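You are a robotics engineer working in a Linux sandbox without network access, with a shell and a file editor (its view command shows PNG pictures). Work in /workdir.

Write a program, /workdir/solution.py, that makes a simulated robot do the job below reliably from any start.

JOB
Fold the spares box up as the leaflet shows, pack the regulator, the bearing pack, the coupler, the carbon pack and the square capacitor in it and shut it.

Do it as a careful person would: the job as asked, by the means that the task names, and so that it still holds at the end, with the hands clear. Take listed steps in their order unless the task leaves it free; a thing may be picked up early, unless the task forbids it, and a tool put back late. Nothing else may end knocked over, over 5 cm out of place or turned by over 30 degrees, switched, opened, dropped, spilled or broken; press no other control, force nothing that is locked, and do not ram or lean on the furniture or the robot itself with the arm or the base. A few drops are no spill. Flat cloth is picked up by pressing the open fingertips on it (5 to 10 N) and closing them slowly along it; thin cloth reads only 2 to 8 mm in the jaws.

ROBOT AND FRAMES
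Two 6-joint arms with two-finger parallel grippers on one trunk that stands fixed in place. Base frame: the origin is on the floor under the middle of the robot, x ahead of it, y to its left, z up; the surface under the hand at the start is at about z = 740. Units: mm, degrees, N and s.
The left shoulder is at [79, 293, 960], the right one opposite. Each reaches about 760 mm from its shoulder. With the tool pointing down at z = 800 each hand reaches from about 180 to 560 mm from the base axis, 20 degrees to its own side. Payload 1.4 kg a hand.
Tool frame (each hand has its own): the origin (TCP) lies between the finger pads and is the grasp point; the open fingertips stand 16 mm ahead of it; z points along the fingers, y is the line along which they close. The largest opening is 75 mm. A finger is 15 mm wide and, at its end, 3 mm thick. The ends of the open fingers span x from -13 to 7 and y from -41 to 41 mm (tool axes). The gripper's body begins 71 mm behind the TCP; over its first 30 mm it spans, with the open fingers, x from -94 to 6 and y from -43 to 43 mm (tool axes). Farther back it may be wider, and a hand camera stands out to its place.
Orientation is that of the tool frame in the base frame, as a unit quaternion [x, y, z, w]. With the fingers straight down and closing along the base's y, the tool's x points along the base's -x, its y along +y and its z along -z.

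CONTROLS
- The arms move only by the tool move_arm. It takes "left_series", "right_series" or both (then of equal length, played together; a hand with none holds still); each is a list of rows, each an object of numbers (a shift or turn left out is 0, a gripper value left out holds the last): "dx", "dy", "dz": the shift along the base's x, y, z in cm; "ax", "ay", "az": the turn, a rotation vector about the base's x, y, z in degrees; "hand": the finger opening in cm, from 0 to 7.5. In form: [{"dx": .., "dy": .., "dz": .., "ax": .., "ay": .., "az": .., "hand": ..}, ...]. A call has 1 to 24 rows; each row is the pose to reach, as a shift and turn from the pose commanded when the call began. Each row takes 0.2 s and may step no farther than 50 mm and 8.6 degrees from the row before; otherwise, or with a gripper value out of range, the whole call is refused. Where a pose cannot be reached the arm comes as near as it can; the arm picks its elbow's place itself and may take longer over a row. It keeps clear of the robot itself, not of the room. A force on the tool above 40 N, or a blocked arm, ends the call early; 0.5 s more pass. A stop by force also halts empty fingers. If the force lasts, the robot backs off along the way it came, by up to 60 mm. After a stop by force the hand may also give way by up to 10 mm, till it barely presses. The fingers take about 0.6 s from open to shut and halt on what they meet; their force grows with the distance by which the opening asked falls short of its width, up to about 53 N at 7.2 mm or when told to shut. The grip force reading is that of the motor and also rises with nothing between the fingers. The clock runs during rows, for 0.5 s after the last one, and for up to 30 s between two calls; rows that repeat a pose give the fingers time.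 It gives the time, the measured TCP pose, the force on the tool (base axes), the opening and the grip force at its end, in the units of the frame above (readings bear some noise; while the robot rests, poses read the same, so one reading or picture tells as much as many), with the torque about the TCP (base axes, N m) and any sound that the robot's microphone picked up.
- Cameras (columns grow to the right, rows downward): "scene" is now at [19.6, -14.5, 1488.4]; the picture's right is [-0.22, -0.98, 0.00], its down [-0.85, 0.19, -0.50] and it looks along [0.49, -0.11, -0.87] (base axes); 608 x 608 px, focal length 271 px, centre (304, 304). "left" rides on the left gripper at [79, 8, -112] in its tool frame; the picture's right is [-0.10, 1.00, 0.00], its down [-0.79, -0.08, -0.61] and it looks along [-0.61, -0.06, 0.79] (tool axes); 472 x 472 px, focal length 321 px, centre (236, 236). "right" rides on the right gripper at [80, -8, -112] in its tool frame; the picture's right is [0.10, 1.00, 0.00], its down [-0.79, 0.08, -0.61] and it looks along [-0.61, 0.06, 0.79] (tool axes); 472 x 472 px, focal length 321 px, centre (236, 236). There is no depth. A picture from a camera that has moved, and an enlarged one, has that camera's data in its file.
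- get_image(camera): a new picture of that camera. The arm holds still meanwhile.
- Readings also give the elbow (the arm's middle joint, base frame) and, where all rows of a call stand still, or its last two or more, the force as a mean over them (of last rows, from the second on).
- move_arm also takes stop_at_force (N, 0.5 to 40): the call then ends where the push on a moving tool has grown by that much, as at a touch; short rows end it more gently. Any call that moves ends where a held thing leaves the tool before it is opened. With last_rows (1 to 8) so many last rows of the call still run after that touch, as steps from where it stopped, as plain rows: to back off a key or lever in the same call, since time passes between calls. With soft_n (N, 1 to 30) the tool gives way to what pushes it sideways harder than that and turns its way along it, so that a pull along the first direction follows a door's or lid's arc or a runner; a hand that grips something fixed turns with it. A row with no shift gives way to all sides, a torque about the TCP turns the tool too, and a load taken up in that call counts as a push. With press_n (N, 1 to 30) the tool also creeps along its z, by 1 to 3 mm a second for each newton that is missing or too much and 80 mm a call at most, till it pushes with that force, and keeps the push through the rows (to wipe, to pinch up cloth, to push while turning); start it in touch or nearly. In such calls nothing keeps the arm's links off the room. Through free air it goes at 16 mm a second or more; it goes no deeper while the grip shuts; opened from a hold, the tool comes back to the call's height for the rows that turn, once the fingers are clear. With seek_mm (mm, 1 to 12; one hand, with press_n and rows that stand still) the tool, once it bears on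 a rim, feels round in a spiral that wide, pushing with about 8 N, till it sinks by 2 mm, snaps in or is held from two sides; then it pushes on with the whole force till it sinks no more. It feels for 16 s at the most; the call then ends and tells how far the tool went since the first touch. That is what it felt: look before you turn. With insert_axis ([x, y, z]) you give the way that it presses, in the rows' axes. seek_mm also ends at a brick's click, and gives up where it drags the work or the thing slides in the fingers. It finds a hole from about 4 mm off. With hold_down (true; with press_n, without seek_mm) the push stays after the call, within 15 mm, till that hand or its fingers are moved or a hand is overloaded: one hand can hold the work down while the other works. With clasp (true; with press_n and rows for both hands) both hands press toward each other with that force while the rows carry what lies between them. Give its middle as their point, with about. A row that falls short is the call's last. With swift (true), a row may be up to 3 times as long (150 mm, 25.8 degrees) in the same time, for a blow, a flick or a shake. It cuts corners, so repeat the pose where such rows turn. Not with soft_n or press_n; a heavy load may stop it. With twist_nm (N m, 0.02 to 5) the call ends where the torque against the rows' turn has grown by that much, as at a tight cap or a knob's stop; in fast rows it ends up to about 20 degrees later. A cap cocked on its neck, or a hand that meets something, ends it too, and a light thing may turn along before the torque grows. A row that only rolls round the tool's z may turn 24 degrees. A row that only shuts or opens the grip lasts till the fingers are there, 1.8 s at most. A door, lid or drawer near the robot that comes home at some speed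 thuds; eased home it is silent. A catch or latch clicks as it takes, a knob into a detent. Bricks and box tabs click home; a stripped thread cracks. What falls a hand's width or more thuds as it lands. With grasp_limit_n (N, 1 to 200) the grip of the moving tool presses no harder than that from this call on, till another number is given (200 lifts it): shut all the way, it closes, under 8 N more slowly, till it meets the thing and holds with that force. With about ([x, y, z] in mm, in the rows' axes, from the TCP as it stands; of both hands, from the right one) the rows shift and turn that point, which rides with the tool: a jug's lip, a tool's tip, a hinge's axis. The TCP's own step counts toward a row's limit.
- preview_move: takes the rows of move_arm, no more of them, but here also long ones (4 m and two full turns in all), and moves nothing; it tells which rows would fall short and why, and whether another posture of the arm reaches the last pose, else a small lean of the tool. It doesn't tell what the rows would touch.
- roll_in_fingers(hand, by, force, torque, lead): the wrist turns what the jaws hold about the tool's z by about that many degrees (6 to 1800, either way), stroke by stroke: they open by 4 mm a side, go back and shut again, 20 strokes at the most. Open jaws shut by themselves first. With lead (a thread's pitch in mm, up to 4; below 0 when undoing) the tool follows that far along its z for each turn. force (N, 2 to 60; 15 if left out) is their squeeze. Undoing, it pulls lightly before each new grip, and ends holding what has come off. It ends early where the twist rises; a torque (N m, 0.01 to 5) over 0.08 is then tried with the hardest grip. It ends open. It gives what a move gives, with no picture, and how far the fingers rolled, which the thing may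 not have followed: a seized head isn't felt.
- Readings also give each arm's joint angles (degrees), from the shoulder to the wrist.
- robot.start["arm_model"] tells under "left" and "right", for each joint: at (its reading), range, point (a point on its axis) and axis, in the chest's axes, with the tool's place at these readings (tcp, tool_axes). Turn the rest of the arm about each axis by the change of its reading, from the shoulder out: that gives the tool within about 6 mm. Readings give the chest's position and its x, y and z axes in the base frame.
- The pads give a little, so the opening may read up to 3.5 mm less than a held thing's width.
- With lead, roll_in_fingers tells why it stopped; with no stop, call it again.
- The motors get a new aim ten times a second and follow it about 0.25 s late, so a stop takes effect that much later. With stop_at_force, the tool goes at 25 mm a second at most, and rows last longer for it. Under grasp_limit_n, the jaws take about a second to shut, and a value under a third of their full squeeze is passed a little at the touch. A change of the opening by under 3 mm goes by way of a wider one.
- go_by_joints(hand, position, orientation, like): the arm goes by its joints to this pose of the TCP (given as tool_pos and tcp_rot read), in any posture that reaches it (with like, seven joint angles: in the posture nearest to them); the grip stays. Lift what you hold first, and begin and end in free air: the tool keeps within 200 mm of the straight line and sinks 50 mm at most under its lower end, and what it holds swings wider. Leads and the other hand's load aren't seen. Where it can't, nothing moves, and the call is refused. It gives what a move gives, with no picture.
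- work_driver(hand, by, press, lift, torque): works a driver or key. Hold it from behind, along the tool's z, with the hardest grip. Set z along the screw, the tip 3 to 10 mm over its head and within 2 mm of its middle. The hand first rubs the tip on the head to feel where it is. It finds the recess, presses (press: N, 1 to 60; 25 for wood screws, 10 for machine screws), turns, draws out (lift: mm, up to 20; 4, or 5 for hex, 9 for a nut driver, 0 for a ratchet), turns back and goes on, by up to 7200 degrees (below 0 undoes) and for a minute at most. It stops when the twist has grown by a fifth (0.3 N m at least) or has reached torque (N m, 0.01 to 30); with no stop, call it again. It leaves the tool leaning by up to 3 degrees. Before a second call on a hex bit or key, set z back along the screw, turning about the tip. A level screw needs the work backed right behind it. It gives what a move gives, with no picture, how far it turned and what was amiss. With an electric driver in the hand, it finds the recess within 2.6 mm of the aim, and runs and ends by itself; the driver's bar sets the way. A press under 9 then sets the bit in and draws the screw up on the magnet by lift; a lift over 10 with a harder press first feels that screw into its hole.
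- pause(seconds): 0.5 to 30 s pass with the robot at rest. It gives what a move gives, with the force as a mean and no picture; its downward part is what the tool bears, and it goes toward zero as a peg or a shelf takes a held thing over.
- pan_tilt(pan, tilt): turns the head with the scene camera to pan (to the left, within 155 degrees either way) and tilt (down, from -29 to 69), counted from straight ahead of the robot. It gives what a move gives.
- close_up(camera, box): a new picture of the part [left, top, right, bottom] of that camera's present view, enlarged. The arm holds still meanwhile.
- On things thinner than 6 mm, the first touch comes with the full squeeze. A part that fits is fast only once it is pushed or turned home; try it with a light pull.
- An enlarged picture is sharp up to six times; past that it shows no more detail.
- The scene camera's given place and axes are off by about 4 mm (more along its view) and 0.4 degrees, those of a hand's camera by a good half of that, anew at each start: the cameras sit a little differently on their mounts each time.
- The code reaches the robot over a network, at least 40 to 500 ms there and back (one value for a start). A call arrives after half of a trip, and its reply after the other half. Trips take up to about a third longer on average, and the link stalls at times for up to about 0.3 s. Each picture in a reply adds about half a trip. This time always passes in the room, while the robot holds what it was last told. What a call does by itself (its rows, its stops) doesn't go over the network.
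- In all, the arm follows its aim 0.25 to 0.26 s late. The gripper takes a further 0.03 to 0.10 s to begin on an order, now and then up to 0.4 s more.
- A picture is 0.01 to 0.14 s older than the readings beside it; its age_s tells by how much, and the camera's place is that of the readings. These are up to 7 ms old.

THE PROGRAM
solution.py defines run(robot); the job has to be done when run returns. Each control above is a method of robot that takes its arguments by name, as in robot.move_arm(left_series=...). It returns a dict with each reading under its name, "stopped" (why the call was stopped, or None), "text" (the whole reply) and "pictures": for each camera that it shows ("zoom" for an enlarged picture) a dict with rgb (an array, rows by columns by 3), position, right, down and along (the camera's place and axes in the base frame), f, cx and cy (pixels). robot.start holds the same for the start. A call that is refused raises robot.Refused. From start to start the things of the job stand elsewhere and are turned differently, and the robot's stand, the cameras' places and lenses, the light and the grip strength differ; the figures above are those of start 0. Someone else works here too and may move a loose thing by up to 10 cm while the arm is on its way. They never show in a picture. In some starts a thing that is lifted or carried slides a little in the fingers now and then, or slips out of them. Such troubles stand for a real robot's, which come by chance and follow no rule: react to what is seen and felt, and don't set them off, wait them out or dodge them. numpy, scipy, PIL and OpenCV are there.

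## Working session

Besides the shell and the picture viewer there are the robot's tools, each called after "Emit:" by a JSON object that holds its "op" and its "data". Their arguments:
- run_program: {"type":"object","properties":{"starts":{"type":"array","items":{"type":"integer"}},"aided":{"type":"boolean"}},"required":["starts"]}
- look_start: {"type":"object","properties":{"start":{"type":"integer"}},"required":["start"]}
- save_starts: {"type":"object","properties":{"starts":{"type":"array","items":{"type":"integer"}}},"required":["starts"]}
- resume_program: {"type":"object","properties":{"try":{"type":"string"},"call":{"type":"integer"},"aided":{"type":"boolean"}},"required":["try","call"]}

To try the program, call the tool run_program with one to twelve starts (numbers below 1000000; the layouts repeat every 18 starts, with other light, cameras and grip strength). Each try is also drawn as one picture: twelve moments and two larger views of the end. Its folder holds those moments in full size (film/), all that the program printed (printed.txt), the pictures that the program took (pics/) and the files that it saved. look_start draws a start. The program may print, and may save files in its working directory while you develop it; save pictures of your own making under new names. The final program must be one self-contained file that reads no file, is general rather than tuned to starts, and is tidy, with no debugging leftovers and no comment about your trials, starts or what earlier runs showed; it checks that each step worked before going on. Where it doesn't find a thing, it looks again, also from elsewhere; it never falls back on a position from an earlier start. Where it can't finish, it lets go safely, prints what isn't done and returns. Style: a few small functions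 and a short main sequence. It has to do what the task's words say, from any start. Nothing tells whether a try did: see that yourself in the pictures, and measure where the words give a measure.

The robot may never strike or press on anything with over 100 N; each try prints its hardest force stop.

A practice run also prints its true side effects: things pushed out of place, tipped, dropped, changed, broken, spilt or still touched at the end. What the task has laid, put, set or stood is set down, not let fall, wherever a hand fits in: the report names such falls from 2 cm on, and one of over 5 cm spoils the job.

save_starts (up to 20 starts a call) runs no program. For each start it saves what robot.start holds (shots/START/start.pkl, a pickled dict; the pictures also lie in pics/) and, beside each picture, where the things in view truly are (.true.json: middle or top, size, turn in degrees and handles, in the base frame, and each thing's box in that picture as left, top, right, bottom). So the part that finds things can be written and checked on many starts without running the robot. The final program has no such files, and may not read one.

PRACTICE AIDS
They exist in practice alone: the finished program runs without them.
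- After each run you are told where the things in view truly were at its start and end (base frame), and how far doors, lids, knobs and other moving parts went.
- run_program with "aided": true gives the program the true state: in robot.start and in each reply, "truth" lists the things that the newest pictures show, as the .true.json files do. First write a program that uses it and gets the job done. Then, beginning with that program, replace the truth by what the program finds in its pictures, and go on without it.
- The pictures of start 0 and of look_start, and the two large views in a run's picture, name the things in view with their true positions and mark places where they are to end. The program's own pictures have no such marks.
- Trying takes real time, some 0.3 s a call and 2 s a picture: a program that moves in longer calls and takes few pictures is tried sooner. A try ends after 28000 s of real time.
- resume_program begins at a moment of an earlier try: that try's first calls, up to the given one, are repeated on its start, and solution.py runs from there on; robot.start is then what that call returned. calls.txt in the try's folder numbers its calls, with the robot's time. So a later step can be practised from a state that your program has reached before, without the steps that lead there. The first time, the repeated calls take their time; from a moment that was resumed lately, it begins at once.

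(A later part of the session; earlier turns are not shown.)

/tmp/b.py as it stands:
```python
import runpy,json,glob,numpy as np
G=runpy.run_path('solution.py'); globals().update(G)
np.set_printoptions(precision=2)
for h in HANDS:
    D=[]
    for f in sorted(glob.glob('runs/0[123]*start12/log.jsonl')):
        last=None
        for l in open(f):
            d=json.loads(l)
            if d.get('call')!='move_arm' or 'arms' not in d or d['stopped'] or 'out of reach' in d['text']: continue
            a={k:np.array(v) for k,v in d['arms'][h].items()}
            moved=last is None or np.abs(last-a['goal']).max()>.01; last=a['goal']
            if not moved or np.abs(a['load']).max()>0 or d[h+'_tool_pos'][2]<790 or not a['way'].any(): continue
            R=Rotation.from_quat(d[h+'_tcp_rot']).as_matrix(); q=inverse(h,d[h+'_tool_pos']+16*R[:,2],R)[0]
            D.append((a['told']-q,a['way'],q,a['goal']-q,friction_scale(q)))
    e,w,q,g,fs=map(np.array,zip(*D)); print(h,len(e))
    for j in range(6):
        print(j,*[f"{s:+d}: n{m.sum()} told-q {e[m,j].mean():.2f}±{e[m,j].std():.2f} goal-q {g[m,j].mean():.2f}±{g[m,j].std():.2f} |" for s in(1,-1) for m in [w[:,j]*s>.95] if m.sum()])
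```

```bash
cd /workdir && cat src/fold.py src/push.py src/swing.py
```

```text
def stance(state, name, along, flip, skew):
    """For a hand at a panel's crease, its jaws closing across it, a maker of steps.

    A step puts a fingertip (1 the outer, -1 the inner, 0 between them) so far out from the crease and so far up.
    """
    parent, out, crease, outline = PANELS[name]
    R, t = panel_frames(state)[parent]
    axis = np.cross(out, Z)
    origin = t + (middle_of(name) + np.multiply.outer(along, axis) + np.multiply.outer(np.abs(skew), Z / 10)) @ R.T
    upright = rot(Z, flip) @ rot(out, skew) @ np.c_[-axis, out, -Z]
    plane = R @ np.c_[out, Z]

    def step(place, lean, width, finger=0, force=(0, 0), gap=None):
        place = place - polar(finger * (width if gap is None else gap) / 2, -lean)
        return Step(origin + place @ plane.T, R @ rot(axis, -lean) @ upright, width, plane @ force)
    return step


def depth_of(name):
    _, out, crease, outline = PANELS[name]
    return max(np.array(outline) @ out[:2]) - crease


def middle_of(name):
    """The point of a crease that lies across from the middle of the flap's far edge."""
    _, out, _, outline = PANELS[name]
    corners = np.c_[outline, np.zeros(len(outline))]
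    return corners[corners @ out > max(corners @ out) - 1].mean(0) - out * depth_of(name)


def squeeze_shapes(depth, pin, bite, angles, most_lean):
    """Fold angle, lean and opening at which jaws pinned beside the crease hold the flap, as far as they can."""
    for angle in angles:
        face = polar(CARD / 2, angle - 90) + (pin, -CARD / 2)
        edge, tip = polar(depth, angle) + face, polar(depth - bite, angle) + face
        lean = heading(edge) - np.degrees(np.arcsin(min(1, bite / np.hypot(*edge))))
        lean = heading(tip) if angle - heading(tip) > 90 else lean
        if lean > most_lean or edge @ polar(1, lean) < 5:
            return
        yield angle, -lean, max(edge @ polar(1, lean), tip @ polar(1, lean))


STANCES = dict(along=(-50, -25, 0, 25, 50), flip=(0, 180), skew=(0, 6, -6, 13, -13, 20, -20))
PRESS = (0, -25)


def let_go(at, foot, lean):
    return [at(foot, 0.85 * lean, 75, -1, (0, -8)), at((foot[0], 6), 0.7 * lean, 75, -1), at((foot[0], 70), -4, 75, -1)]


def shifted(steps, shift):
    return [step._replace(tip=step.tip + shift) for step in steps]


def touch_down(rig, side, land):
    """Land, once more where the jaws have missed their aim, and tell how far beside it they stand."""
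    lead = np.zeros(3)
    for first in (1, -2, -2, -2):
        rig.move(side, shifted(land[first:], lead), 7)
        miss = (rig.tool(side).tip - land[-1].tip) * (1, 1, 0)
        lead -= 0.8 * miss
        if abs(miss @ land[-1].axes[:, 1]) < 1.8:
            break
    return miss


def peel_path(state, side, name, width=66, level=2, **how):
    """Clamp a flat flap between one fingertip at its edge and one that pins the card, and tip it up."""
    at, depth = stance(state, name, **how), depth_of(name)
    foot = depth + 3 - width, CARD / 2
    return ([at((depth + 5, up), 6, 75, 1) for up in (55, 9, -CARD / 2)],
            [at(foot, level - tilt, width - 7 - tilt / 4, -1, PRESS, width) for tilt in (4, 9, 15, 22, 29, 36, 42)],
            let_go(at, foot, -40))


def family(name):
    """A flap, the panel that bears it, and the panels that it bears."""
    return [each for each in NAMES if name in (each, PANELS[each][0])] + [PANELS[name][0]]


def peel_planner(rig, name):
    return single(rig, partial(peel_path, name=name), STANCES, family(name))


def roll_flap(rig, side, steps):
    """Roll the jaws over the pinning fingertip. It presses as hard as the arm may, and they grip as hard as it holds."""
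    arm, more = rig.arms[side], 1
    for step in steps:
        force, tilt = more * step.force, abs(step.axes[2, 1])
        press = -force[2] * joint_load(side, inverse(side, step.tip, step.axes)[0], force)[1]
        hard = step.force[2] < -20
        rig.move(side, [step._replace(force=force)], 6, grip=press * np.interp(tilt, (0.05, 0.25), (0.65, 0.46)) if hard else 18, rest=1)
        more = np.clip(more + hard * (29 - 8 * tilt - np.linalg.norm(arm.force)) / 60, 0.6, 1.25)
        note(rig, f"{arm.opening:.0f}/{now(rig, rig.name)}")


def peel(rig, name):
    """Rock the jaws level until both fingertips bear, close them on the flap's edge, and tip it up."""
    plan, = arrange(rig, peel_planner(rig, name))
    side, arm, depth, lean, moments = plan.side, rig.arms[plan.side], depth_of(name), 6, []
    shift = touch_down(rig, side, approach(rig, plan)[0])
    at = stance(rig.state, name, *(plan.path.keywords[key] for key in STANCES))
    edge = partial(at, (depth + 5, -CARD / 2), finger=1, force=PRESS)
    while arm.grip < 11 and arm.opening > depth + 10 and lean > -5:
        shifted_over = max(moments) - moments[-1] if moments else 0
        closer = arm.width - 3.2 * (shifted_over > 0.3 or arm.width < 75)
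        rig.move(side, shifted([edge(lean, arm.width), edge(lean, closer)], shift), 8, rest=1)
        moments.append(arm.moment @ rot(Z, rig.state[2]) @ np.cross(PANELS[name][1], Z))
        lean -= np.interp(max(moments) - moments[-1], (0.3, 1.2), (0.7, 0.2))
    _, roll, leave = plan.path(rig.state, width=arm.opening, level=lean + 1.5)
    roll_flap(rig, side, shifted(roll, shift))
    rig.move(side, shifted(leave, shift), 20)


def roll_over(at, foot, depth, pin, bite, angles):
    shapes = list(squeeze_shapes(depth, pin, bite, np.linspace(*angles, 100), 40))
    shapes = [shapes[i] for i in np.linspace(0, len(shapes) - 1, 9).astype(int)]
    return shapes[0], [at(foot, lean, width - np.interp(angle, (60, 135), (14, 5)), -1, PRESS if angles[0] < 36 else (0, -18), width)
                       for angle, lean, width in shapes], let_go(at, foot, shapes[-1][1])


def flap(state, name):
    """A flap's depth and angle. The wall top folds as one with the inner wall, and the lid is shut where it lies level."""
    more = {"wall top": state[ANGLE["inner wall"]], "lid": state[ANGLE["back wall"]] - 90}.get(name, 0)
    return 53.4 if name == "wall top" else depth_of(name), state[ANGLE[name]] + more


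def squeeze_path(state, side, name, peak, along, flip, skew):
    """Pin the card beside the crease with one fingertip and roll the flap over toward it with the other."""
    depth, angle = flap(state, name)
    at, edge = stance(lying(state), name, along * np.cos(np.radians(flip)), flip, skew), polar(depth, angle)
    pin = min(75 - 6 - edge[0], depth + 8, 34 if name == "wall top" else 99)
    foot, lean = (-pin, CARD / 2), np.interp(angle, (28, 40), (-0.5, -4))
    bite = min(edge[1] + lean - 3, depth - 0.6 * pin)
    (_, start, gap), roll, leave = roll_over(at, foot, depth, pin, bite, (angle, peak))
    start = min(lean, start + 2)
    land = [at((-pin, up), lean, 75, -1) for up in (max(55, height_of(state, name) + 20), 12, CARD / 2)]
    press = 0, np.interp(angle, (25, 35), (-23, -16))
    catch = [at(foot, lean, 75, -1, (0, -10)), at(foot, start, 75, -1, press), at(foot, start, roll[0].width, -1, press, gap)]
    return land, catch + roll, leave + [raised(leave[-1], 70 * ("lid" in name))]


def lying(state):
    """The box with the panels that are loose at its ends pressed onto the table."""
    return with_angles(state, dict.fromkeys(["back wall", "lid"] + ["front wall"] * int(state[ANGLE["inner wall"]] < 80), 0))


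def height_of(state, name):
    return on_panels(state, RIM_PANEL, RIM_POINT)[RIM_PANEL == NAMES.index(name), 2].max() - TABLE


def squeeze(rig, name, peak):
    choices = STANCES if name in SIDES else dict(STANCES, along=[-12] if "lid" in name else (-12, 12))
    plan, = arrange(rig, single(rig, partial(squeeze_path, name=name, peak=peak), choices, NAMES if "lid" in name else family(name)))
    land, roll, leave = approach(rig, plan)
    shift = touch_down(rig, plan.side, land)
    roll_flap(rig, plan.side, shifted(roll, shift))
    rig.robot.pause(seconds=8)
    rig.move(plan.side, shifted(leave, shift), 20)


def grab_path(state, side, name, **how):
    """One finger goes under a flap that stands clear of the table and lifts it to the other; then both turn it up."""
    at, angles = stance(state, name, **how), np.linspace(0, 45, 5)
    land = [at((out, up), 45, width, -1) for out, up, width in ((10, 100, 75), (3, 42, 75), (-3, 20, 56))]
    lift = [at(polar(depth_of(name), angle) - polar(34, 45), 45, gap - 5, 1, gap=gap)
            for angle, gap in zip(angles, 34 * np.tan(np.radians(45 - angles)) + CARD)]
    bend = [at(polar(7, angle), 90 - angle, 0) for angle in (60, 75, 90)]
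    return land, lift + bend, [bend[0], at((4, 12), 30, 40), at((40, 100), 30, 40)]


GRABS = dict(along=(-15, 15), flip=(0, 180), skew=(0, 15, -15, 30, -30, 45, -45))


def grab_planner(rig, name):
    return with_hold(rig, partial(grab_path, name=name), GRABS, ["lid", name], dict(HOLDS, y=(-25, 15)))


def grab(rig, name):
    work, hold = arrange(rig, grab_planner(rig, name))
    with held_down(rig, hold):
        land, bend, leave = approach(rig, work)
        rig.move(work.side, land, 10)
        for step in bend:
            rig.move(work.side, [step], 8, grip=30, rest=1)
            tell(rig, "grab", work.side)
        rig.move(work.side, leave, 15)
    return {name: 42}


DOWN = np.diag([-1.0, 1, -1])
SHUT_FINGERS = np.array([(x, y * (2.5 + up / 7), -up) for up in np.arange(0, 50, 4.0)
                         for x in (6, -6 - 0.9 * up) for y in (1, -1)])


def leaning(side, point, lean, sway=0):
    """The turn that makes hanging fingers at a point lean away from the shoulder and sway across that."""
    way = heading(point - BASE[side])
    return rot(Z, way) @ rot(Y, -lean) @ rot(X, sway) @ rot(Z, -way)


def with_angles(state, angles):
    state = state.copy()
    state[[ANGLE[name] for name in angles]] = list(angles.values())
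    return state


def hold_path(state, side, x, y, roll, lean, sway):
    """Shut fingers come down on the floor of the box."""
    R, t = panel_frames(state)["floor"]
    spot = t + np.stack([x, y, x * 0 + CARD / 2], -1) @ R.T
    hold = Step(spot, leaning(side, spot, lean, sway) @ rot(Z, heading(spot - BASE[side]) + roll) @ DOWN, 0, -18 * Z)
    return [raised(hold, 75), raised(hold, 10), hold],


HOLDS = dict(x=(-50, 0, 50), y=(-110, -50, 0, 55, 150), roll=(-80, 0, 80), lean=(0, 15, 30, 42), sway=(-20, 0, 20))


def with_hold(rig, maker, choices, touches, holds, stages=3):
    """A planner for work of one hand whose first stages leave the other room to hold the box down."""
    def planner(state):
        teams = []
        for work in plans(rig, state, maker, choices, touches)[:6]:
            if work.score < -5 or teams and worst(teams[-1]) > min(8, work.score):
                break
            beside = swept(work.side, sum(work.path(state)[:stages], []), 25)
            teams.append((work, plans(rig, state, hold_path, holds, (), [other(work.side)], beside)[0]))
        return max(teams, key=worst, default=(work, work))
    return planner


@contextmanager
def held_down(rig, hold):
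    above, near, down = hold.path(rig.state)[0]
    travel(rig, hold.side, above)
    rig.move(hold.side, [near, down._replace(force=-3 * Z)], 12)
    rig.move(hold.side, [down._replace(tip=rig.tool(hold.side).tip)], 12)
    yield
    rig.move(hold.side, [raised(down, 0), above], 15)


def ear_path(state, side, name, peak, first, last, lean, sway):
    """Shut fingers come down behind an ear and push it round its crease, low down and tips first."""
    _, out, crease, outline = PANELS[name]
    path = []
    for angle in np.linspace(state[ANGLE[name]] - 22, peak, 9):
        R, t = panel_frames(with_angles(state, {name: angle}))[name]
        spot, push = t + R @ (out * (crease + 42) + (103 * np.sign(outline[0][0]), 0, -CARD / 2)), R[:, 2]
        axes = leaning(side, spot, lean, sway) @ rot(Z, heading(-push) + first + (last - first) * max(0, angle) / peak) @ DOWN
        ahead = np.degrees(np.arcsin(axes[..., :2, 2] @ push[:2]))
        axes = rot(unit(np.cross(push, Z)), np.maximum(0, np.interp(angle, (35, 90), (14, -25)) - ahead)) @ axes
        corners = SHUT_FINGERS @ np.swapaxes(axes, -1, -2)
        leading = np.where(corners[..., 2] < 34, corners @ R @ (Z - 0.5 * out), -99).argmax(-1)
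        lead = np.einsum("...ij,...j->...i", axes, SHUT_FINGERS[leading])
        lead = lead + np.multiply.outer(np.maximum(0, (corners[..., :12, :] @ R @ out).min(-1) - lead @ R @ out), R @ out)
        force = push * np.interp(angle - state[ANGLE[name]], (0, 15), (0, 1.2))
        path.append(Step((spot - lead) * (1, 1, 0) + (TABLE + 13) * Z, axes, 0, force))
    overhang = panel_frames(state)[name][0][:, 0] * np.sign(outline[0][0]) * (42, 42, 0)
    (start,), (off,) = shifted(path[:1], overhang), shifted(path[-1:], (18 * R @ out - 12 * push) * (1, 1, 0))
    return [raised(start, 60)], [start] + path, [raised(off, 0), raised(off, 60)]


EAR_PUSHES = dict(first=(-80, -30, 0, 30, 80), last=(-140, -110, -55, 0, 55, 110, 140), lean=(-28, -14, 0, 12, 24), sway=(-22, 0, 22))


def ear_planner(rig, name):
    return with_hold(rig, partial(ear_path, name=name, peak=155), EAR_PUSHES, [name], HOLDS)


def push_ear(rig, name):
    work, hold = arrange(rig, ear_planner(rig, name))
    with held_down(rig, hold):
        _, push, leave = approach(rig, work)
        rig.move(work.side, push, 10, rest=12)
        tell(rig, "ear", work.side)
        rig.move(work.side, leave, 20)
    return {name: 87, PANELS[name][0]: 78}


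def pinch_path(state, side, name, moves, along, flip, skew):
    """Pinch a standing wall between its ears, carry it through some moves (each a turn and a shift), and let go at the last."""
    wide, slopes = np.cos(np.radians(flip)), 35 * np.tan(np.radians([np.maximum(0, -skew), 43 + skew]))
    at = stance(state, name, wide * np.clip(wide * along, slopes[0] - 56, 56 - slopes[1]), flip, skew)
    out = polar(40, state[ANGLE[name]])[0]
    down = [at((out, 80), 0, 45), at((out, 15), 0, 45), at((out / 2, 13), 0, 22), at((0, 13), 0, 0)]

    def carried(step, R, t):
        return step._replace(tip=step.tip @ R.T + t, axes=R @ step.axes)
    up = [at((0, 13), 0, 0), at((2, 15), 0, 40), at((2, 80), 0, 40)]
    return down, [carried(down[-1], *move) for move in moves], [carried(step, *moves[-1]) for step in up]


def tipping(state, name, angle):
    """The move of the tray that folds a crease to this angle while its flap stays on the table."""
    (R, t), (S, s) = (panel_frames(with_angles(state, {name: a}))[name] for a in (0, angle))
    return R @ S.T, t - R @ S.T @ s


PINCHES = dict(along=(-55, -25, 0, 25, 55), flip=(0, 180), skew=(0, 10, 18, -10, -20, -30))


def sliding(state, place):
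    """The moves that take the box step by step to another place."""
    R, t = panel_frames(state)["floor"]
    frames = [panel_frames(between)["floor"] for between in np.linspace(state, placed(state, place), 7)]
    return [(S @ R.T, s - S @ R.T @ t + up * Z) for (S, s), up in zip(frames + frames[-1:], [6] * 7 + [0])]


def upright_sides(state):
    return [wall for wall in SIDES if state[ANGLE[wall]] > 55]


def pinches(rig, state, moves):
    return [plan for wall in upright_sides(state)
            for plan in plans(rig, state, partial(pinch_path, name=wall, moves=moves), PINCHES, TRAY)]


def slide(rig, stop):
    plan = best(pinches(rig, rig.state, sliding(rig.state, stop)))
    down, along, up = approach(rig, plan)
    rig.move(plan.side, down, 12, grip=30, rest=2)
    rig.move(plan.side, along, 12, grip=30, rest=2)
    rig.state[PLACE] = stop
    rig.move(plan.side, up, 12, grip=30)
    review(rig)


PLACES = np.array(list(product(range(265, 561, 20), range(-320, 321, 20), range(-25, 246, 10))), float)


def placed(state, place):
    return np.r_[place, state[3:]]


def apart(places, place):
    return np.linalg.norm((places - place) * (1, 1, 2), axis=-1)


def box_room(rig, places):
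    """The least room that the box would have at some places, to the things about it and before it would tip off the table."""
    middle = places * (1, 1, 0)
    flat, risen = (on_panels(placed(state, 0 * Z), RIM_PANEL[::5], RIM_POINT[::5]) for state in (lying(rig.state), rig.state))
    spots = np.c_[flat[:, :2], risen[:, 2]] @ rot(Z, -places[..., 2]) + middle[..., None, :]
    gaps = [np.linalg.norm((spots - part.centre)[..., :2], axis=-1) - np.hypot(*part.size[:2]) / 2 - 10
            for name, part in rig.room.parts.items() if name not in rig.packed]
    gaps = np.min([rig.room.distance(spots * (1, 1, 0) + TABLE * Z) - 15, to_robot(spots) - 20, *gaps], axis=(0, -1))
    return np.min([gaps, rig.room.inside_edge(spots.mean(-2)) - 70, rig.room.inside_edge(middle) - 55], axis=0)


def route(rig, start, end, stops, legs=3):
    """The stops on a way for the box from one place to another, each made with one pinch. Empty if there is none."""
    state, least = placed(rig.state, start), min(0, box_room(rig, start)) - 3
    stops = np.r_[[end], stops[np.argsort(apart(stops, start) ** 2 * (legs - 1) + apart(stops, end) ** 2)[:400 * (legs > 1)]]]
    clear = np.min([box_room(rig, np.linspace(place, stops, 7)) for place in (start, end)], axis=(0, 1)) > least
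    for stop in stops[clear][:13:4]:
        if best(pinches(rig, state, sliding(state, stop))).score > 0:
            rest = route(rig, stop, end, stops, legs - 1) if apart(stop, end) else []
            if rest or not apart(stop, end):
                return [stop] + rest
    return []


def better_place(rig, planner, score):
    """The route to the place for the box that best combines more ease for some work with a short way there."""
    here, places, tried = rig.state[PLACE], PLACES[box_room(rig, PLACES) > 0], set()
    hopes = np.minimum(10, max(score, -50) + apart(places, here))
    while upright_sides(rig.state) and np.any(better := hopes > max(score + 3, -4)):
        i = np.argmax(hopes - apart(places, here) / 50 + 99 * better)
        if i not in tried:
            tried.add(i)
            hopes = np.minimum(hopes, max(worst(planner(placed(rig.state, places[i]))), -50) + apart(places, places[i]))
        elif way := route(rig, here, places[i], places):
            return way
        else:
            hopes[apart(places, places[i]) < 30] = -99
    return []


def arrange(rig, planner):
    """Slide the box to where some work is easy, unless it is easy enough here, and give the plans for that work."""
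    team = planner(rig.state)
    for enough in (3, -1, -1, -1):
        if worst(team) >= enough:
            break
        way = better_place(rig, planner, worst(team))
        for stop in way:
            slide(rig, stop)
        if not way and worst(team) < -3:
            with ignoring(rig, *KINDS):
                way = better_place(rig, planner, worst(team))
            clear_table(rig, way)
        team = planner(rig.state)
    show(*team)
    if worst(team) < -8:
        raise Trouble("there is no room for the hands")
    return team


def bow_planner(rig, name, peak):
    """A planner for taking the tray by a side and tipping it onto a flat flap."""
    def planner(state):
        moves = [tipping(state, name, peak * share) for share in np.sin(np.linspace(0, np.pi, 9))]
        swung = on_panels(state, SPOT_PANEL, SPOTS)[SPOTS @ PANELS[name][1] < -150] @ moves[4][0].T + moves[4][1]
        card = swung, -15 if name == "front wall" else -50
        R, t = panel_frames(state)["floor"]
        room = min(swing_room(with_angles(state, {name: 25}), moves), rig.room.inside_edge(t + R @ PANELS[name][1] * 170))
        return [best(plan._replace(score=min(plan.score, ease(rig, plan.side, plan.path(state)[1][4:5], card), room))
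                     for plan in pinches(rig, state, moves))]
    return planner


def swing_room(state, moves):
    spots = on_panels(state, SPOT_PANEL, SPOTS)
    stops = np.array([spots @ R.T + t for R, t in moves])
    return to_robot(np.linspace(stops[:-1], stops[1:], 8)).min() - 20


def bow(rig, name, peak):
    plan, = arrange(rig, bow_planner(rig, name, peak))
    down, tip, up = approach(rig, plan)
    rig.move(plan.side, down, 12, rest=3)
    rig.move(plan.side, [step._replace(force=-4 * Z) for step in tip[:5]], 10, rest=25)
    tell(rig, "tipped", plan.side)
    rig.move(plan.side, tip[5:] + up, 14)
    look_over(rig, name)


def look_over(rig, name):
    """Take a hand to where its camera sees a flap well."""
    R, t = panel_frames(rig.state)[name]
    spot = R @ middle_of(name) + t
    side = max(HANDS, key=lambda side: min(0, ease(rig, side, [lookout(side, spot)])) + np.linalg.norm(spot - BASE[side]) / 100)
    park(rig, other(side))
    travel(rig, side, lookout(side, spot))


def raise_path(state, side, **how):
    """A leaning finger goes under the front wall and raises it."""
    at, start = partial(stance(state, "front wall", **how), finger=1), state[ANGLE["front wall"]]
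    top = state[ANGLE["wall top"]] + state[ANGLE["inner wall"]]
    rise = []
    for angle in np.linspace(start, 84, 6):
        corner = polar(50, angle)
        up = max(5, corner[1] * 0.66)
        ends = [corner * min(1, up / corner[1]), corner, corner + polar(54, angle + top)]
        rise.append((max(x - (z - up) * np.tan(np.radians(LEAN)) for x, z in ends) + 2, up))
    clear = max(50, (polar(50, start) + polar(54, start + top))[0]) + 12
    return ([at((clear + 10, 80), LEAN, 75)], [at(place, LEAN, 75) for place in [(clear, 8)] + rise],
            [at(place, LEAN, 75) for place in ((45, 35), (85, 60), (90, 100))])


def snap_path(state, side, **how):
    """One finger goes under the straight front panels, the other pins the front wall, and they turn up what lies beyond."""
    at, clear = stance(state, "front wall", **how), polar(104, state[ANGLE["front wall"]])[0] + 12

    def bent(slope, lean, gap, press):
        return at(polar(31, slope + 3), lean, gap - 4, -1, polar(press, 0.7 * slope - 90), gap)
    return ([at((clear + 10, 80), LEAN, 75, 1)],
            [at((clear, 7), LEAN, 75, 1), at((70, 7), LEAN, 75, 1), at((50, 9), 46, 60, 1), at((37, 11), 38, 45, 1)],
            [bent(40, 38, 17, 0), bent(34, 32, 20, 4), bent(28, 25, 23, 7), bent(21, 19, 26, 9)],
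            [bent(12, 12, 28, 11), bent(0, 0, 30, 15), bent(0, -13, 28, 17), bent(0, -24, 26, 17), bent(0, -34, 22, 17)],
            let_go(at, (31, CARD / 2), -34))


def roll_path(state, side, **how):
    """One finger raises the front wall, the other turns the inner wall down behind it, and the jaws press it home."""
    at, (above, rise, _) = partial(stance(state, "front wall", **how), finger=1), raise_path(state, side, **how)
    rise += [at((4, 34), LEAN, 48), at((4, 34), 34, 48), at((4, 33), 22, 46)]
    over = [at((3, 28), 15, 44), at((3, 22), 11, 42), at((3, 16), 7, 34), at((2, 14), 2, 27)]
    home = [at((x, 16), lean, width, force=(0, -5), gap=max(width, 10))
            for x, lean, width in ((8, -10, 29), (8, -10, 22), (8, -10, 16), (8, -10, 10), (8, -10, 0), (2, 0, 0), (1, 4, 0))]
    settle = [at((2, up), 0, 0, force=(0, -press), gap=10) for up, press in ((16, 5), (8, 20))]
    return above, rise, over, home, settle, [at((12, 12), 0, 36), at((16, 30), 0, 56), at((16, 110), 0, 56)]


LEAN = 48
ROLLS = dict(along=(-10, 10), flip=(0, 180), skew=(0, 12, -12, 24, -24))
FLOOR_HOLDS = dict(HOLDS, y=(-10, 15))


def snap(rig, name):
    work, hold = arrange(rig, with_hold(rig, snap_path, dict(ROLLS, skew=(0, 6, -7, -14, -22)), NAMES, FLOOR_HOLDS))
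    with held_down(rig, hold):
        _, under, bend, over, leave = approach(rig, work)
        rig.guide(work.side, under, most=8, lift=5)
        roll_flap(rig, work.side, bend)
    park(rig, hold.side)
    roll_flap(rig, work.side, over)
    rig.robot.pause(seconds=8)
    rig.move(work.side, leave, 20)
    return {"front wall": 10, name: 60}


def raise_wall(rig, name):
    work, hold = arrange(rig, with_hold(rig, raise_path, ROLLS, NAMES, FLOOR_HOLDS))
    with held_down(rig, hold):
        _, rise, leave = approach(rig, work)
        rig.guide(work.side, rise, most=14, lift=7)
        rig.move(work.side, leave, 15)


def roll_wall(rig, name):
    work, hold = arrange(rig, with_hold(rig, roll_path, ROLLS, NAMES, FLOOR_HOLDS, stages=2))
    with held_down(rig, hold):
        _, rise, over, home, settle, leave = approach(rig, work)
        force = rig.guide(work.side, rise, most=14, lift=7)
    park(rig, hold.side)
    rig.guide(work.side, [step._replace(force=force) for step in over], most=16, lift=2)
    for _ in range(3):
        for step in home:
            rig.move(work.side, [step], 8, grip=30, rest=2)
            tell(rig, "home", work.side)
        rig.move(work.side, settle, 8, grip=8, rest=5)
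        tell(rig, "soft", work.side)
        if rig.clicks >= 2:
            rig.state = with_angles(rig.state, FRONT)
            break
    rig.move(work.side, leave, 15)
    return FRONT
```

```bash
cd /workdir && for s in 22 29 33 25 26 28; do echo "### $s"; grep -A60 "== .* shut lid" runs/091_start$s/dbg.txt | head -22 | grep -v "^$" | cut -c1-210; done
```

```text
### 22
== [925] shut lid   plan l15 al=0 fl=0 sk=0 | r20 al=0 fl=180 sk=0 | r15 al=-40 fl=180 sk=0 | l17 al=0 fl=0 sk=0 le=24
[931] lid w0 g42 F[-1 -2 -4] at[ -5 268  31] dp[-5  3 -2] box [356, -166, 6] wt=83
[933] lid w0 g42 F[  7 -13   1] at[ -3  50 148] dp[-3  2 -4] box [356, -166, 6] l=18
[934] lid w24 g1 F[ 8 -3 -2] at[  2 -78  48] dp[ 2 -2 -1] box [357, -169, 6] iw=96
[935] lid w0 g42 F[ 0  0 -6] at[-4 18 91] dp[-4 -2  0] box [357, -167, 6] bw=90 l=56
[936] lid w24 g0 F[1 1 5] at[   0 -120  151] dp[0 2 0] box [357, -167, 6] lbe=90 rbe=90
[943] tuck w72 g0 F[ 8  4 -2] at[ 42 -37  92] dp[2 4 0] box [357, -167, 6] bw=89 l=67 lf=74
[944] tuck w62 g1 F[10  6 -2] at[ 44 -21  88] dp[4 7 0] box [358, -156, 6] bw=85 l=74 lf=88
[945] tuck w62 g1 F[-8  0  0] at[ 43 -24  75] dp[ 3  8 -1] box [358, -156, 6] l=79 lf=90
[946] tuck w62 g4 F[ -2   1 -10] at[ 43 -25  71] dp[3 9 8] box [358, -156, 6] bw=86
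[947] tuck w75 g1 F[ -4  -3 -11] at[ 44 -28  68] dp[ 4 13  7] box [358, -156, 6] lf=89
[948] tuck w75 g1 F[  7   1 -12] at[ 45 -28  70] dp[ 5 14 12] box [358, -156, 6] 
[949] tuck w74 g0 F[  4   3 -22] at[ 45 -27  73] dp[ 5 14 20] box [358, -156, 6] 
<957 k0.6 bw81>64 l45>25 lf73>81 rlw97>124> [957] RESULT  box [358, -158, 6] bw=81 iw=94 lbe=89 l=45 lf=73 rbe=89 wt=85
== [957] shut lid   plan l20 al=0 fl=0 sk=0 | r20 al=0 fl=180 sk=0 | r15 al=-40 fl=180 sk=0 | l17 al=0 fl=0 sk=0 le=24
<959 k0.9 bw81>63 l45>25 lf73>81 rlw97>109> <962 k0.2 bw81>63 l45>25 lf73>81 rlw97>109> lid: the box is not where it was
<968 k0.9 bw81>48 lf73>56> [968] RESULT  box [358, -158, 6] lbe=87
== [968] shut lid   plan l20 al=0 fl=0 sk=0 | r20 al=0 fl=180 sk=0 | r15 al=-40 fl=180 sk=0 | l17 al=0 fl=0 sk=0 le=24
<970 k0.9 bw81>48 lf73>56> <973 k0.8 bw81>48 lf73>61> [974] lid w0 g42 F[-2 -1 -4] at[ -2 220 109] dp[-2  3 -2] box [358, -158, 6] iw=95
[975] lid w0 g42 F[  7 -11   2] at[  0  44 151] dp[ 0 -4 -1] box [358, -158, 6] l=58 rlw=97
### 29
== [919] shut lid   plan l17 al=0 fl=0 sk=10 | r20 al=0 fl=180 sk=0 | r8 al=-40 fl=180 sk=0 | l17 al=0 fl=0 sk=0 le=24
[925] lid w0 g38 F[-2 -2 -4] at[ -3 266  37] dp[-3  1  1] box [361, -164, 6] ls=90 wt=84
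[927] lid w0 g39 F[ 11 -15   2] at[ -2  48 150] dp[-2  1 -2] box [360, -165, 6] l=20
[928] lid w24 g0 F[ 8 -3 -2] at[  2 -78  47] dp[ 2 -2 -2] box [362, -167, 5] iw=95
[929] lid w0 g39 F[-5  6 -2] at[-4 19 96] dp[-4 -1  3] box [362, -165, 5] l=54
[930] lid w24 g0 F[0 1 4] at[   1 -118  153] dp[1 3 1] box [362, -165, 5] bw=90 lbe=90 rbe=90
[937] tuck w72 g1 F[ 6  4 -1] at[ 41 -37  92] dp[ 1  4 -1] box [362, -165, 5] bw=87 l=69 lf=72
[938] tuck w62 g1 F[ 9  7 -3] at[ 41 -22  89] dp[1 6 1] box [361, -154, 6] bw=85 l=73 lf=81
[939] tuck w62 g1 F[-1  1 -5] at[ 41 -25  75] dp[1 7 0] box [361, -154, 6] bw=86 l=79
[940] tuck w63 g4 F[ -4   1 -14] at[ 41 -27  72] dp[ 1  7 10] box [361, -154, 6] 
[941] tuck w75 g0 F[  2  -4 -10] at[ 42 -31  67] dp[2 9 6] box [361, -154, 6] l=81 lf=72 rlw=97
[942] tuck w75 g0 F[ 7  4 -6] at[ 42 -37  56] dp[ 2  5 -1] box [361, -154, 6] bw=90 l=86 lf=39
[943] tuck w75 g0 F[  7   4 -12] at[ 42 -36  56] dp[2 6 4] box [361, -154, 6] l=88 lf=19
<951 k0.6 bw81>69 l60>29 lf29>59 rlw97>125> [951] RESULT  box [361, -154, 6] bw=81 lbe=89 l=60 lf=29 rbe=89
== [951] shut lid   plan l20 al=0 fl=0 sk=0 | r18 al=0 fl=180 sk=0 | r15 al=-40 fl=180 sk=0 | l17 al=0 fl=0 sk=0 le=24
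<953 k0.9 bw81>69 l53>29 lf29>59 rlw97>121> <956 k0.3 bw81>69 l53>29 lf29>68 rlw97>121> [957] lid w0 g39 F[-1 -1 -5] at[ -2 160 153] dp[-2  1  1] box [361, -153, 6] lbe=87 l=53 rbe=86 wt=85
[958] lid w0 g39 F[  8 -11   2] at[ -1  43 153] dp[-2 -5  2] box [361, -153, 6] l=63
[959] lid w24 g1 F[ 7 -3 -2] at[  0 -72  50] dp[0 4 0] box [361, -150, 6] 
[960] lid w0 g39 F[  0 -10 -18] at[  0  14 144] dp[ 0 -5 52] box [368, -165, 4] iw=94 l=61
[961] lid w24 g0 F[0 1 4] at[   2 -118  153] dp[2 4 1] box [372, -175, 4] bw=68 llw=100 l=60 rbe=122
<963 k0.4 bw68>85 lf29>67 rbe123>90 rlw97>26 llw100>94[-1 17  0]> <965 k0.1 bw70>85 lf18>67 rbe130>90 rlw98>26 lbe122>90 llw102>94[-4 15 -2]> [968] tuck w72 g0 F[10  3  0] at[ 41 -39  91] dp[ 1  2 -2] box [381,
### 33
== [1229] shut lid [1239] RESULT  box [403, -103, 7] 
  plan l16 al=0 fl=0 sk=-10 | r9 al=0 fl=180 sk=0 | r15 al=-40 fl=180 sk=-10 | l15 al=-40 fl=0 sk=0 le=24
[1245] lid w0 g40 F[-1 -2 -5] at[ -2 263  36] dp[-2 -2  1] box [403, -104, 6] iw=96
[1247] lid w0 g40 F[  8 -10   2] at[ -1  47 153] dp[-1  0  1] box [403, -104, 6] l=20
[1248] lid w24 g1 F[ 9 -3 -2] at[  0 -76  49] dp[ 0 -1  0] box [405, -106, 7] iw=95
[1249] lid w0 g40 F[ 0  1 -7] at[ 0 18 97] dp[ 0 -2  4] box [405, -104, 7] l=54
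[1250] lid w24 g0 F[-1  2  4] at[   1 -118  153] dp[1 4 2] box [405, -104, 7] bw=90 lbe=90 rbe=90
[1257] tuck w72 g0 F[10  5 -3] at[ 41 -37  95] dp[1 5 2] box [405, -104, 7] bw=88 l=67 lf=76
[1258] tuck w62 g0 F[ 9  6 -1] at[ 41 -17  94] dp[ 1 12  5] box [402, -91, 8] bw=85 l=71 lf=88
[1259] tuck w62 g1 F[-11  -3   1] at[ 40 -21  78] dp[ 0 11  1] box [402, -90, 8] bw=86 l=79 lf=88
[1260] tuck w62 g1 F[-8 -2 -3] at[ 40 -23  74] dp[ 0 11 11] box [403, -90, 8] 
[1261] tuck w75 g1 F[-2 -4 -7] at[ 41 -27  70] dp[ 1 14  8] box [403, -90, 8] bw=87 lf=79
[1262] tuck w75 g0 F[ 7  3 -6] at[ 40 -33  58] dp[0 8 0] box [402, -91, 8] bw=90 l=85 lf=44
[1263] tuck w75 g0 F[  8   6 -12] at[ 40 -33  57] dp[0 9 4] box [402, -91, 8] l=87 lf=24
<1271 k0.7 bw81>50 lf32>59 rlw97>125 llw95>81> [1271] RESULT  box [402, -91, 7] bw=81 l=53 lf=32
== [1271] shut lid   plan l20 al=0 fl=0 sk=0 | r6 al=0 fl=180 sk=0 | r13 al=-40 fl=180 sk=0 | l17 al=-40 fl=0 sk=0 le=16
<1273 k1.0 bw81>51 lf32>58 llw95>81> <1276 k0.9 bw81>51 llw95>81> [1277] lid w0 g40 F[ 0 -1 -4] at[ -2 209 120] dp[-2 -1  2] box [402, -92, 7] iw=96 lbe=88 rbe=86
[1278] lid w0 g40 F[ 5 -8  1] at[  1  40 156] dp[ 1 -7  5] box [402, -92, 7] l=62
[1279] lid w24 g0 F[ 9 -3 -1] at[ -1 -72  51] dp[-1  3  2] box [402, -88, 7] iw=95
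[1280] lid w0 g40 F[  1 -11 -19] at[  5  12 146] dp[ 4 -5 55] box [410, -105, 6] fw=90 l=61
[1281] lid w24 g0 F[-1  2  5] at[   2 -118  153] dp[2 4 1] box [413, -114, 5] bw=67 fw=89 l=60 rbe=114
### 25
== [978] shut lid [987] RESULT  box [538, -75, 77] 
[996] RESULT  box [519, -116, 26] 
  plan l13 al=0 fl=0 sk=-20 | r7 al=0 fl=180 sk=-30 | r12 al=40 fl=180 sk=-10 | l10 al=-40 fl=0 sk=10 le=16
[1002] lid w0 g44 F[ 2 -6 -5] at[  0 265  39] dp[ 0  1 -1] box [519, -116, 26] iw=96
[1004] lid w0 g44 F[  6 -15   2] at[  1  46 152] dp[ 1 -1 -1] box [519, -116, 26] l=21
[1005] lid w24 g1 F[11 -8 -1] at[  3 -79  52] dp[ 3 -4  0] box [521, -120, 26] iw=95 l=20
[1006] lid w0 g44 F[ 1  1 -6] at[-1 16 97] dp[-1 -3  3] box [520, -118, 26] bw=90 l=56
[1007] lid w24 g0 F[-13   6  -2] at[   3 -118  158] dp[3 4 4] box [520, -118, 26] lbe=90 rbe=90
[1015] tuck w72 g0 F[-14   3   0] at[-41 -37  93] dp[-1  4 -1] box [520, -118, 26] bw=88 ls=90 l=68 lf=76
[1016] tuck w62 g1 F[-13   6  -2] at[-41 -26  91] dp[-1  2  2] box [520, -117, 26] bw=86 l=70 lf=106
[1017] tuck w62 g2 F[ 3  2 -5] at[-41 -27  79] dp[-1  5  2] box [520, -117, 26] l=76
[1018] tuck w62 g1 F[10 -1 -3] at[-41 -29  66] dp[-1  5  2] box [519, -117, 26] l=83
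[1019] tuck w75 g1 F[12 -5 -2] at[-41 -34  59] dp[-1  6 -3] box [519, -117, 26] l=86 lf=91
[1020] tuck w75 g0 F[-10   1  -2] at[-41 -34  53] dp[-1  8 -5] box [519, -117, 26] bw=87 l=91 lf=88
[1021] tuck w74 g0 F[-12   3  -6] at[-42 -34  50] dp[-2  8 -3] box [519, -117, 26] l=95 lf=85
<1031 k1.0 lf85>59 rlw95>48 llw92>114> [1031] RESULT  box [519, -117, 26] 
FINAL bw:88 fw:89 iw:95 lbe:89 lfe:90 llw:92 ls:90 l:95 lf:85 rbe:90 rfe:90 rlw:95 rs:89 wt:84
### 26
== [1010] shut lid [1018] RESULT  box [480, -58, 27] ls=90
  plan l16 al=0 fl=0 sk=0 | r9 al=0 fl=180 sk=-20 | r14 al=40 fl=180 sk=-10 | l19 al=40 fl=0 sk=0 le=8
[1025] lid w0 g42 F[ 3 -4 -4] at[ -3 267  33] dp[-3  3 -1] box [480, -57, 27] iw=98
[1027] lid w0 g42 F[  7 -14   0] at[  0  50 148] dp[ 0  2 -3] box [480, -57, 27] l=19
[1028] lid w24 g1 F[10 -6 -1] at[  1 -78  49] dp[ 2 -3 -3] box [483, -63, 26] iw=96 l=17
[1029] lid w0 g42 F[ 1  1 -6] at[-1 17 93] dp[-1 -2  1] box [482, -62, 26] l=54
[1030] lid w24 g0 F[-11   3  -1] at[   2 -116  155] dp[2 5 2] box [482, -62, 26] bw=90 lbe=90 rbe=90
[1038] tuck w72 g0 F[ 0  2 -3] at[-39 -36  95] dp[1 5 2] box [482, -62, 27] bw=89 l=64 lf=78
[1039] tuck w64 g1 F[-1  3 -4] at[-39 -24  92] dp[1 4 3] box [482, -62, 26] l=65 lf=108
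[1040] tuck w64 g1 F[-1  2 -5] at[-40 -26  78] dp[0 6 2] box [481, -62, 26] l=72
[1041] tuck w64 g2 F[-1  1 -7] at[-41 -28  65] dp[-1  6  2] box [481, -62, 26] l=78
[1042] tuck w75 g1 F[ 1 -1 -5] at[-41 -36  60] dp[-1  5 -2] box [481, -62, 26] l=81 lf=95
[1043] tuck w75 g0 F[-10   0  -1] at[-41 -38  53] dp[-1  4 -6] box [481, -62, 26] l=89 lf=91
[1044] tuck w74 g0 F[  0   1 -12] at[-42 -37  48] dp[-2  5 -5] box [481, -62, 26] l=93 lf=87 wt=83
<1053 k1.0 lf87>61 rlw97>48 lbe90>106 llw98>111> [1053] RESULT  box [481, -62, 26] 
FINAL bw:89 fw:89 iw:96 lbe:90 lfe:90 llw:98 ls:90 l:93 lf:87 rbe:90 rfe:90 rlw:97 rs:89 wt:83
### 28
== [914] shut lid [924] RESULT  box [437, -141, 16] 
  plan l2 al=0 fl=0 sk=-10 | r18 al=0 fl=180 sk=-10 | r16 al=40 fl=180 sk=-10 | l18 al=0 fl=0 sk=0 le=16
[931] lid w0 g36 F[ 4 -4 -4] at[ -1 274   9] dp[-1  2 -1] box [436, -141, 16] iw=99
[933] lid w0 g37 F[  6 -14   1] at[ -1  51 147] dp[-1  3 -5] box [437, -141, 16] l=19
[934] lid w24 g1 F[10 -5 -2] at[  0 -77  49] dp[ 0 -2 -2] box [439, -146, 16] iw=97 l=18
[935] lid w0 g36 F[ 0  1 -6] at[-2 17 93] dp[-2 -2  0] box [438, -145, 16] bw=90 l=57
[936] lid w24 g0 F[-11   3  -2] at[   3 -117  159] dp[3 4 6] box [438, -145, 16] lbe=90
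[944] tuck w72 g0 F[-2  2 -5] at[-40 -37  93] dp[ 0  4 -1] box [438, -144, 16] bw=89 l=67 lf=76
[945] tuck w62 g1 F[ 2  3 -4] at[-41 -22  90] dp[-1  6  1] box [436, -139, 16] bw=85 l=72 lf=97
[946] tuck w62 g1 F[-1  2 -6] at[-42 -24  78] dp[-2  8  2] box [436, -139, 16] l=77
[947] tuck w62 g1 F[ 0  1 -6] at[-42 -26  63] dp[-2  8  0] box [435, -138, 16] bw=87 l=84
[948] tuck w75 g0 F[ 8 -3 -2] at[-42 -35  59] dp[-2  6 -2] box [435, -138, 16] bw=89 lf=94
[949] tuck w75 g0 F[-7  0 -2] at[-43 -38  54] dp[-3  4 -4] box [435, -138, 16] bw=90 l=88 lf=92
[950] tuck w75 g0 F[  7   3 -14] at[-42 -38  50] dp[-2  4 -3] box [435, -138, 16] l=93 lf=88
<958 k1.0 lf86>64 rlw93>51 lbe90>102 llw95>108> [958] RESULT  box [436, -138, 16] bw=89 l=94 lf=86
FINAL bw:89 fw:90 iw:97 lbe:90 lfe:90 llw:95 ls:90 l:94 lf:86 rbe:90 rfe:90 rlw:93 rs:89 wt:82
```

```bash
cd /workdir && cat tools/b.py; for a in "22 939 946" "29 933 940" "33 1253 1260" "26 1034 1040" "28 940 946"; do set -- $a; echo "## $1"; python3 tools/b.py 091_start$1 $2 $3 | cut -c1-200; done
```

```text
# b.py RUN n0 n1 hand [names] : tip in true box frame, box pose, changed flaps and things
exec(open('/workdir/tools/off.py').read())
a=sys.argv[1:]; run=glob.glob(f'/workdir/runs/{a[0]}')[0]; h=a[3]; T={}; P={}; I=lambda v:np.round(v).astype(int).tolist()
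for l in open(run+'/log.jsonl'):
    d=json.loads(l); F={t['name']:t for t in d.get('truth',[])}; T.update(F); ch=[]
    for n,t in F.items():
        v=np.array([t['now']]) if 'now' in t else np.array(t['centre']) if 'centre' in t and 'box' not in n else None
        if v is not None and (n not in P or np.abs(v-P[n]).max()>2.5):
            if n in P and np.abs(v-P[n]).max()<60: ch.append(f"{short(n.replace('spares box ',''))}{I(v)}")
            P[n]=v
    if int(a[1])<=d['n']<=int(a[2]) and h+'_tool_pos' in d:
        s=np.array(d['state']); b=T['spares box']; arm=Arm(h,d); tip,R=true_pose(s,h,arm.q); B=rot(Z,b['yaw'])
        print(d['n'],f"tip{I((tip-[*b['centre'][:2],TABLE])@B)} z{I(R[:,2]@B*10)} x{I(R[:,0]@B*10)} w{arm.opening:.0f} g{arm.grip:.0f} F{I(-arm.force@B)} box{I(b['centre']+[b['yaw'],b.get('tilt',0)])}".replace(', ',' '),*ch,d.get('heard') or '')
## 22
## 29
## 33
## 26
## 28Traceback (most recent call last):
  File "/workdir/tools/b.py", line 3, in <module>
    a=sys.argv[1:]; run=glob.glob(f'/workdir/runs/{a[0]}')[0]; h=a[3]; T={}; P={}; I=lambda v:np.round(v).astype(int).tolist()
                                                                 ~^^^
IndexError: list index out of range
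Traceback (most recent call last):
  File "/workdir/tools/b.py", line 3, in <module>
    a=sys.argv[1:]; run=glob.glob(f'/workdir/runs/{a[0]}')[0]; h=a[3]; T={}; P={}; I=lambda v:np.round(v).astype(int).tolist()
                                                                 ~^^^
IndexError: list index out of range
Traceback (most recent call last):
  File "/workdir/tools/b.py", line 3, in <module>
    a=sys.argv[1:]; run=glob.glob(f'/workdir/runs/{a[0]}')[0]; h=a[3]; T={}; P={}; I=lambda v:np.round(v).astype(int).tolist()
                                                                 ~^^^
IndexError: list index out of range
Traceback (most recent call last):
  File "/workdir/tools/b.py", line 3, in <module>
    a=sys.argv[1:]; run=glob.glob(f'/workdir/runs/{a[0]}')[0]; h=a[3]; T={}; P={}; I=lambda v:np.round(v).astype(int).tolist()
                                                                 ~^^^
IndexError: list index out of range
Traceback (most recent call last):
  File "/workdir/tools/b.py", line 3, in <module>
    a=sys.argv[1:]; run=glob.glob(f'/workdir/runs/{a[0]}')[0]; h=a[3]; T={}; P={}; I=lambda v:np.round(v).astype(int).tolist()
                                                                 ~^^^
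IndexError: list index out of range
```

```bash
cd /workdir && for a in "22 941 945" "29 935 939" "33 1255 1259" "26 1036 1040" "28 942 946" "25 1013 1017"; do set -- $a; echo "## $1"; python3 tools/b.py 091_start$1 $2 $3 left | cut -c1-200; done
```

```text
## 22
941 tip[1 21 87] z[0 -7 -7] x[-10 0 0] w0 g42 F[0 0 -3] box[357 -167 741 6 0] l[66] 
942 tip[1 98 -4] z[0 -4 -9] x[-10 0 0] w0 g42 F[4 -7 -23] box[357 -167 741 6 0] 
943 tip[1 98 -4] z[0 -4 -9] x[-10 0 0] w0 g42 F[3 -7 -24] box[357 -167 741 6 0] sc[399, -117, 760] 
944 tip[-1 87 -4] z[0 -4 -9] x[-10 0 0] w0 g42 F[4 -7 -23] box[358 -156 741 6 0] r[302, -126, 759] bp[314, -189, 752] c[360, -152, 753] cp[404, -191, 753] sc[399, -107, 760] bw[85] lf[88] l[74] 
945 tip[-1 87 -4] z[0 -4 -9] x[-10 0 0] w0 g42 F[3 -7 -23] box[358 -156 741 6 0] l[79] 
## 29
935 tip[-4 20 97] z[-2 -7 -7] x[-10 1 1] w0 g39 F[-4 5 0] box[362 -165 741 5 0] r[316, -132, 759] l[65] 
936 tip[-8 99 -6] z[0 -4 -9] x[-10 0 0] w0 g39 F[3 -4 -21] box[362 -165 741 5 0] 
937 tip[-8 99 -6] z[0 -4 -9] x[-10 0 0] w0 g38 F[3 -4 -22] box[362 -165 741 5 0] bw[87] lf[72] l[69] 
938 tip[-6 88 -6] z[0 -4 -9] x[-10 0 0] w0 g39 F[2 -5 -21] box[361 -154 741 6 0] r[315, -122, 759] bp[316, -192, 752] c[362, -151, 753] cp[405, -189, 753] sc[404, -109, 760] lf[81] l[73] 
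939 tip[-6 88 -6] z[0 -4 -9] x[-10 0 0] w0 g39 F[2 -5 -23] box[361 -154 741 6 0] l[79] 
## 33
1255 tip[-3 24 92] z[2 -7 -7] x[-10 -1 -1] w0 g40 F[0 0 -4] box[405 -104 741 7 0] l[65] 
1256 tip[-48 104 -5] z[0 -4 -9] x[-10 0 0] w0 g39 F[-1 -2 -21] box[405 -104 741 7 0] 
1257 tip[-48 104 -5] z[0 -4 -9] x[-10 0 0] w0 g39 F[0 -3 -21] box[405 -104 741 7 0] bw[88] 
1258 tip[-45 92 -5] z[0 -4 -9] x[-10 0 0] w0 g39 F[0 -3 -21] box[402 -91 741 8 0] r[351, -55, 759] bp[362, -131, 752] c[395, -92, 753] cp[451, -120, 753] sc[444, -46, 760] bw[85] lf[88] l[71] 
1259 tip[-45 91 -5] z[0 -4 -9] x[-10 0 0] w0 g39 F[0 -2 -20] box[402 -90 741 8 0] l[79] 
## 26
1036 tip[45 91 -2] z[0 -1 -10] x[-10 0 0] w0 g42 F[5 -6 -8] box[482 -61 741 26 0] 
1037 tip[45 92 -5] z[0 -1 -10] x[-10 0 0] w0 g42 F[-3 2 -20] box[482 -61 741 26 0] 
1038 tip[47 92 -5] z[0 -1 -10] x[-10 0 0] w0 g42 F[-2 -1 -21] box[482 -62 741 27 0] lf[78] 
1039 tip[46 93 -5] z[0 -1 -10] x[-10 0 0] w0 g42 F[-1 1 -22] box[482 -62 741 26 0] lf[108] 
1040 tip[47 93 -5] z[0 -1 -10] x[-10 0 0] w0 g42 F[0 0 -21] box[481 -62 741 26 0] l[72] 
## 28
942 tip[-1 93 -3] z[0 -3 -10] x[-10 0 0] w0 g37 F[4 -8 -17] box[438 -144 741 16 0] 
943 tip[-2 94 -4] z[0 -2 -10] x[-10 0 0] w0 g36 F[5 -8 -22] box[438 -144 741 16 0] 
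944 tip[-2 94 -4] z[0 -2 -10] x[-10 0 0] w0 g37 F[5 -8 -22] box[438 -144 741 16 0] 
945 tip[-1 88 -4] z[0 -2 -10] x[-10 0 0] w0 g37 F[5 -8 -22] box[436 -139 741 16 0] r[383, -113, 759] bp[403, -185, 752] c[438, -131, 753] cp[492, -158, 753] sc[475, -90, 760] bw[85] lf[97] l[72] 
946 tip[-1 88 -4] z[0 -2 -10] x[-10 0 0] w0 g37 F[4 -8 -24] box[436 -139 741 16 0] l[77] 
## 25
1013 tip[-36 89 -1] z[-2 -3 -10] x[-10 0 2] w0 g44 F[7 -11 -16] box[520 -118 741 26 0] 
1014 tip[-36 90 -3] z[-2 -2 -10] x[-10 0 2] w0 g44 F[-2 0 -21] box[520 -118 741 26 0] 
1015 tip[-36 90 -3] z[-2 -2 -10] x[-10 0 2] w0 g44 F[-2 -1 -22] box[520 -118 741 26 0] bw[88] 
1016 tip[-37 89 -3] z[-2 -2 -10] x[-10 0 2] w0 g44 F[-2 -1 -22] box[520 -117 741 26 0] lf[106] l[70] 
1017 tip[-37 89 -3] z[-2 -2 -10] x[-10 0 2] w0 g43 F[-2 -1 -22] box[520 -117 741 26 0] l[76] 
```

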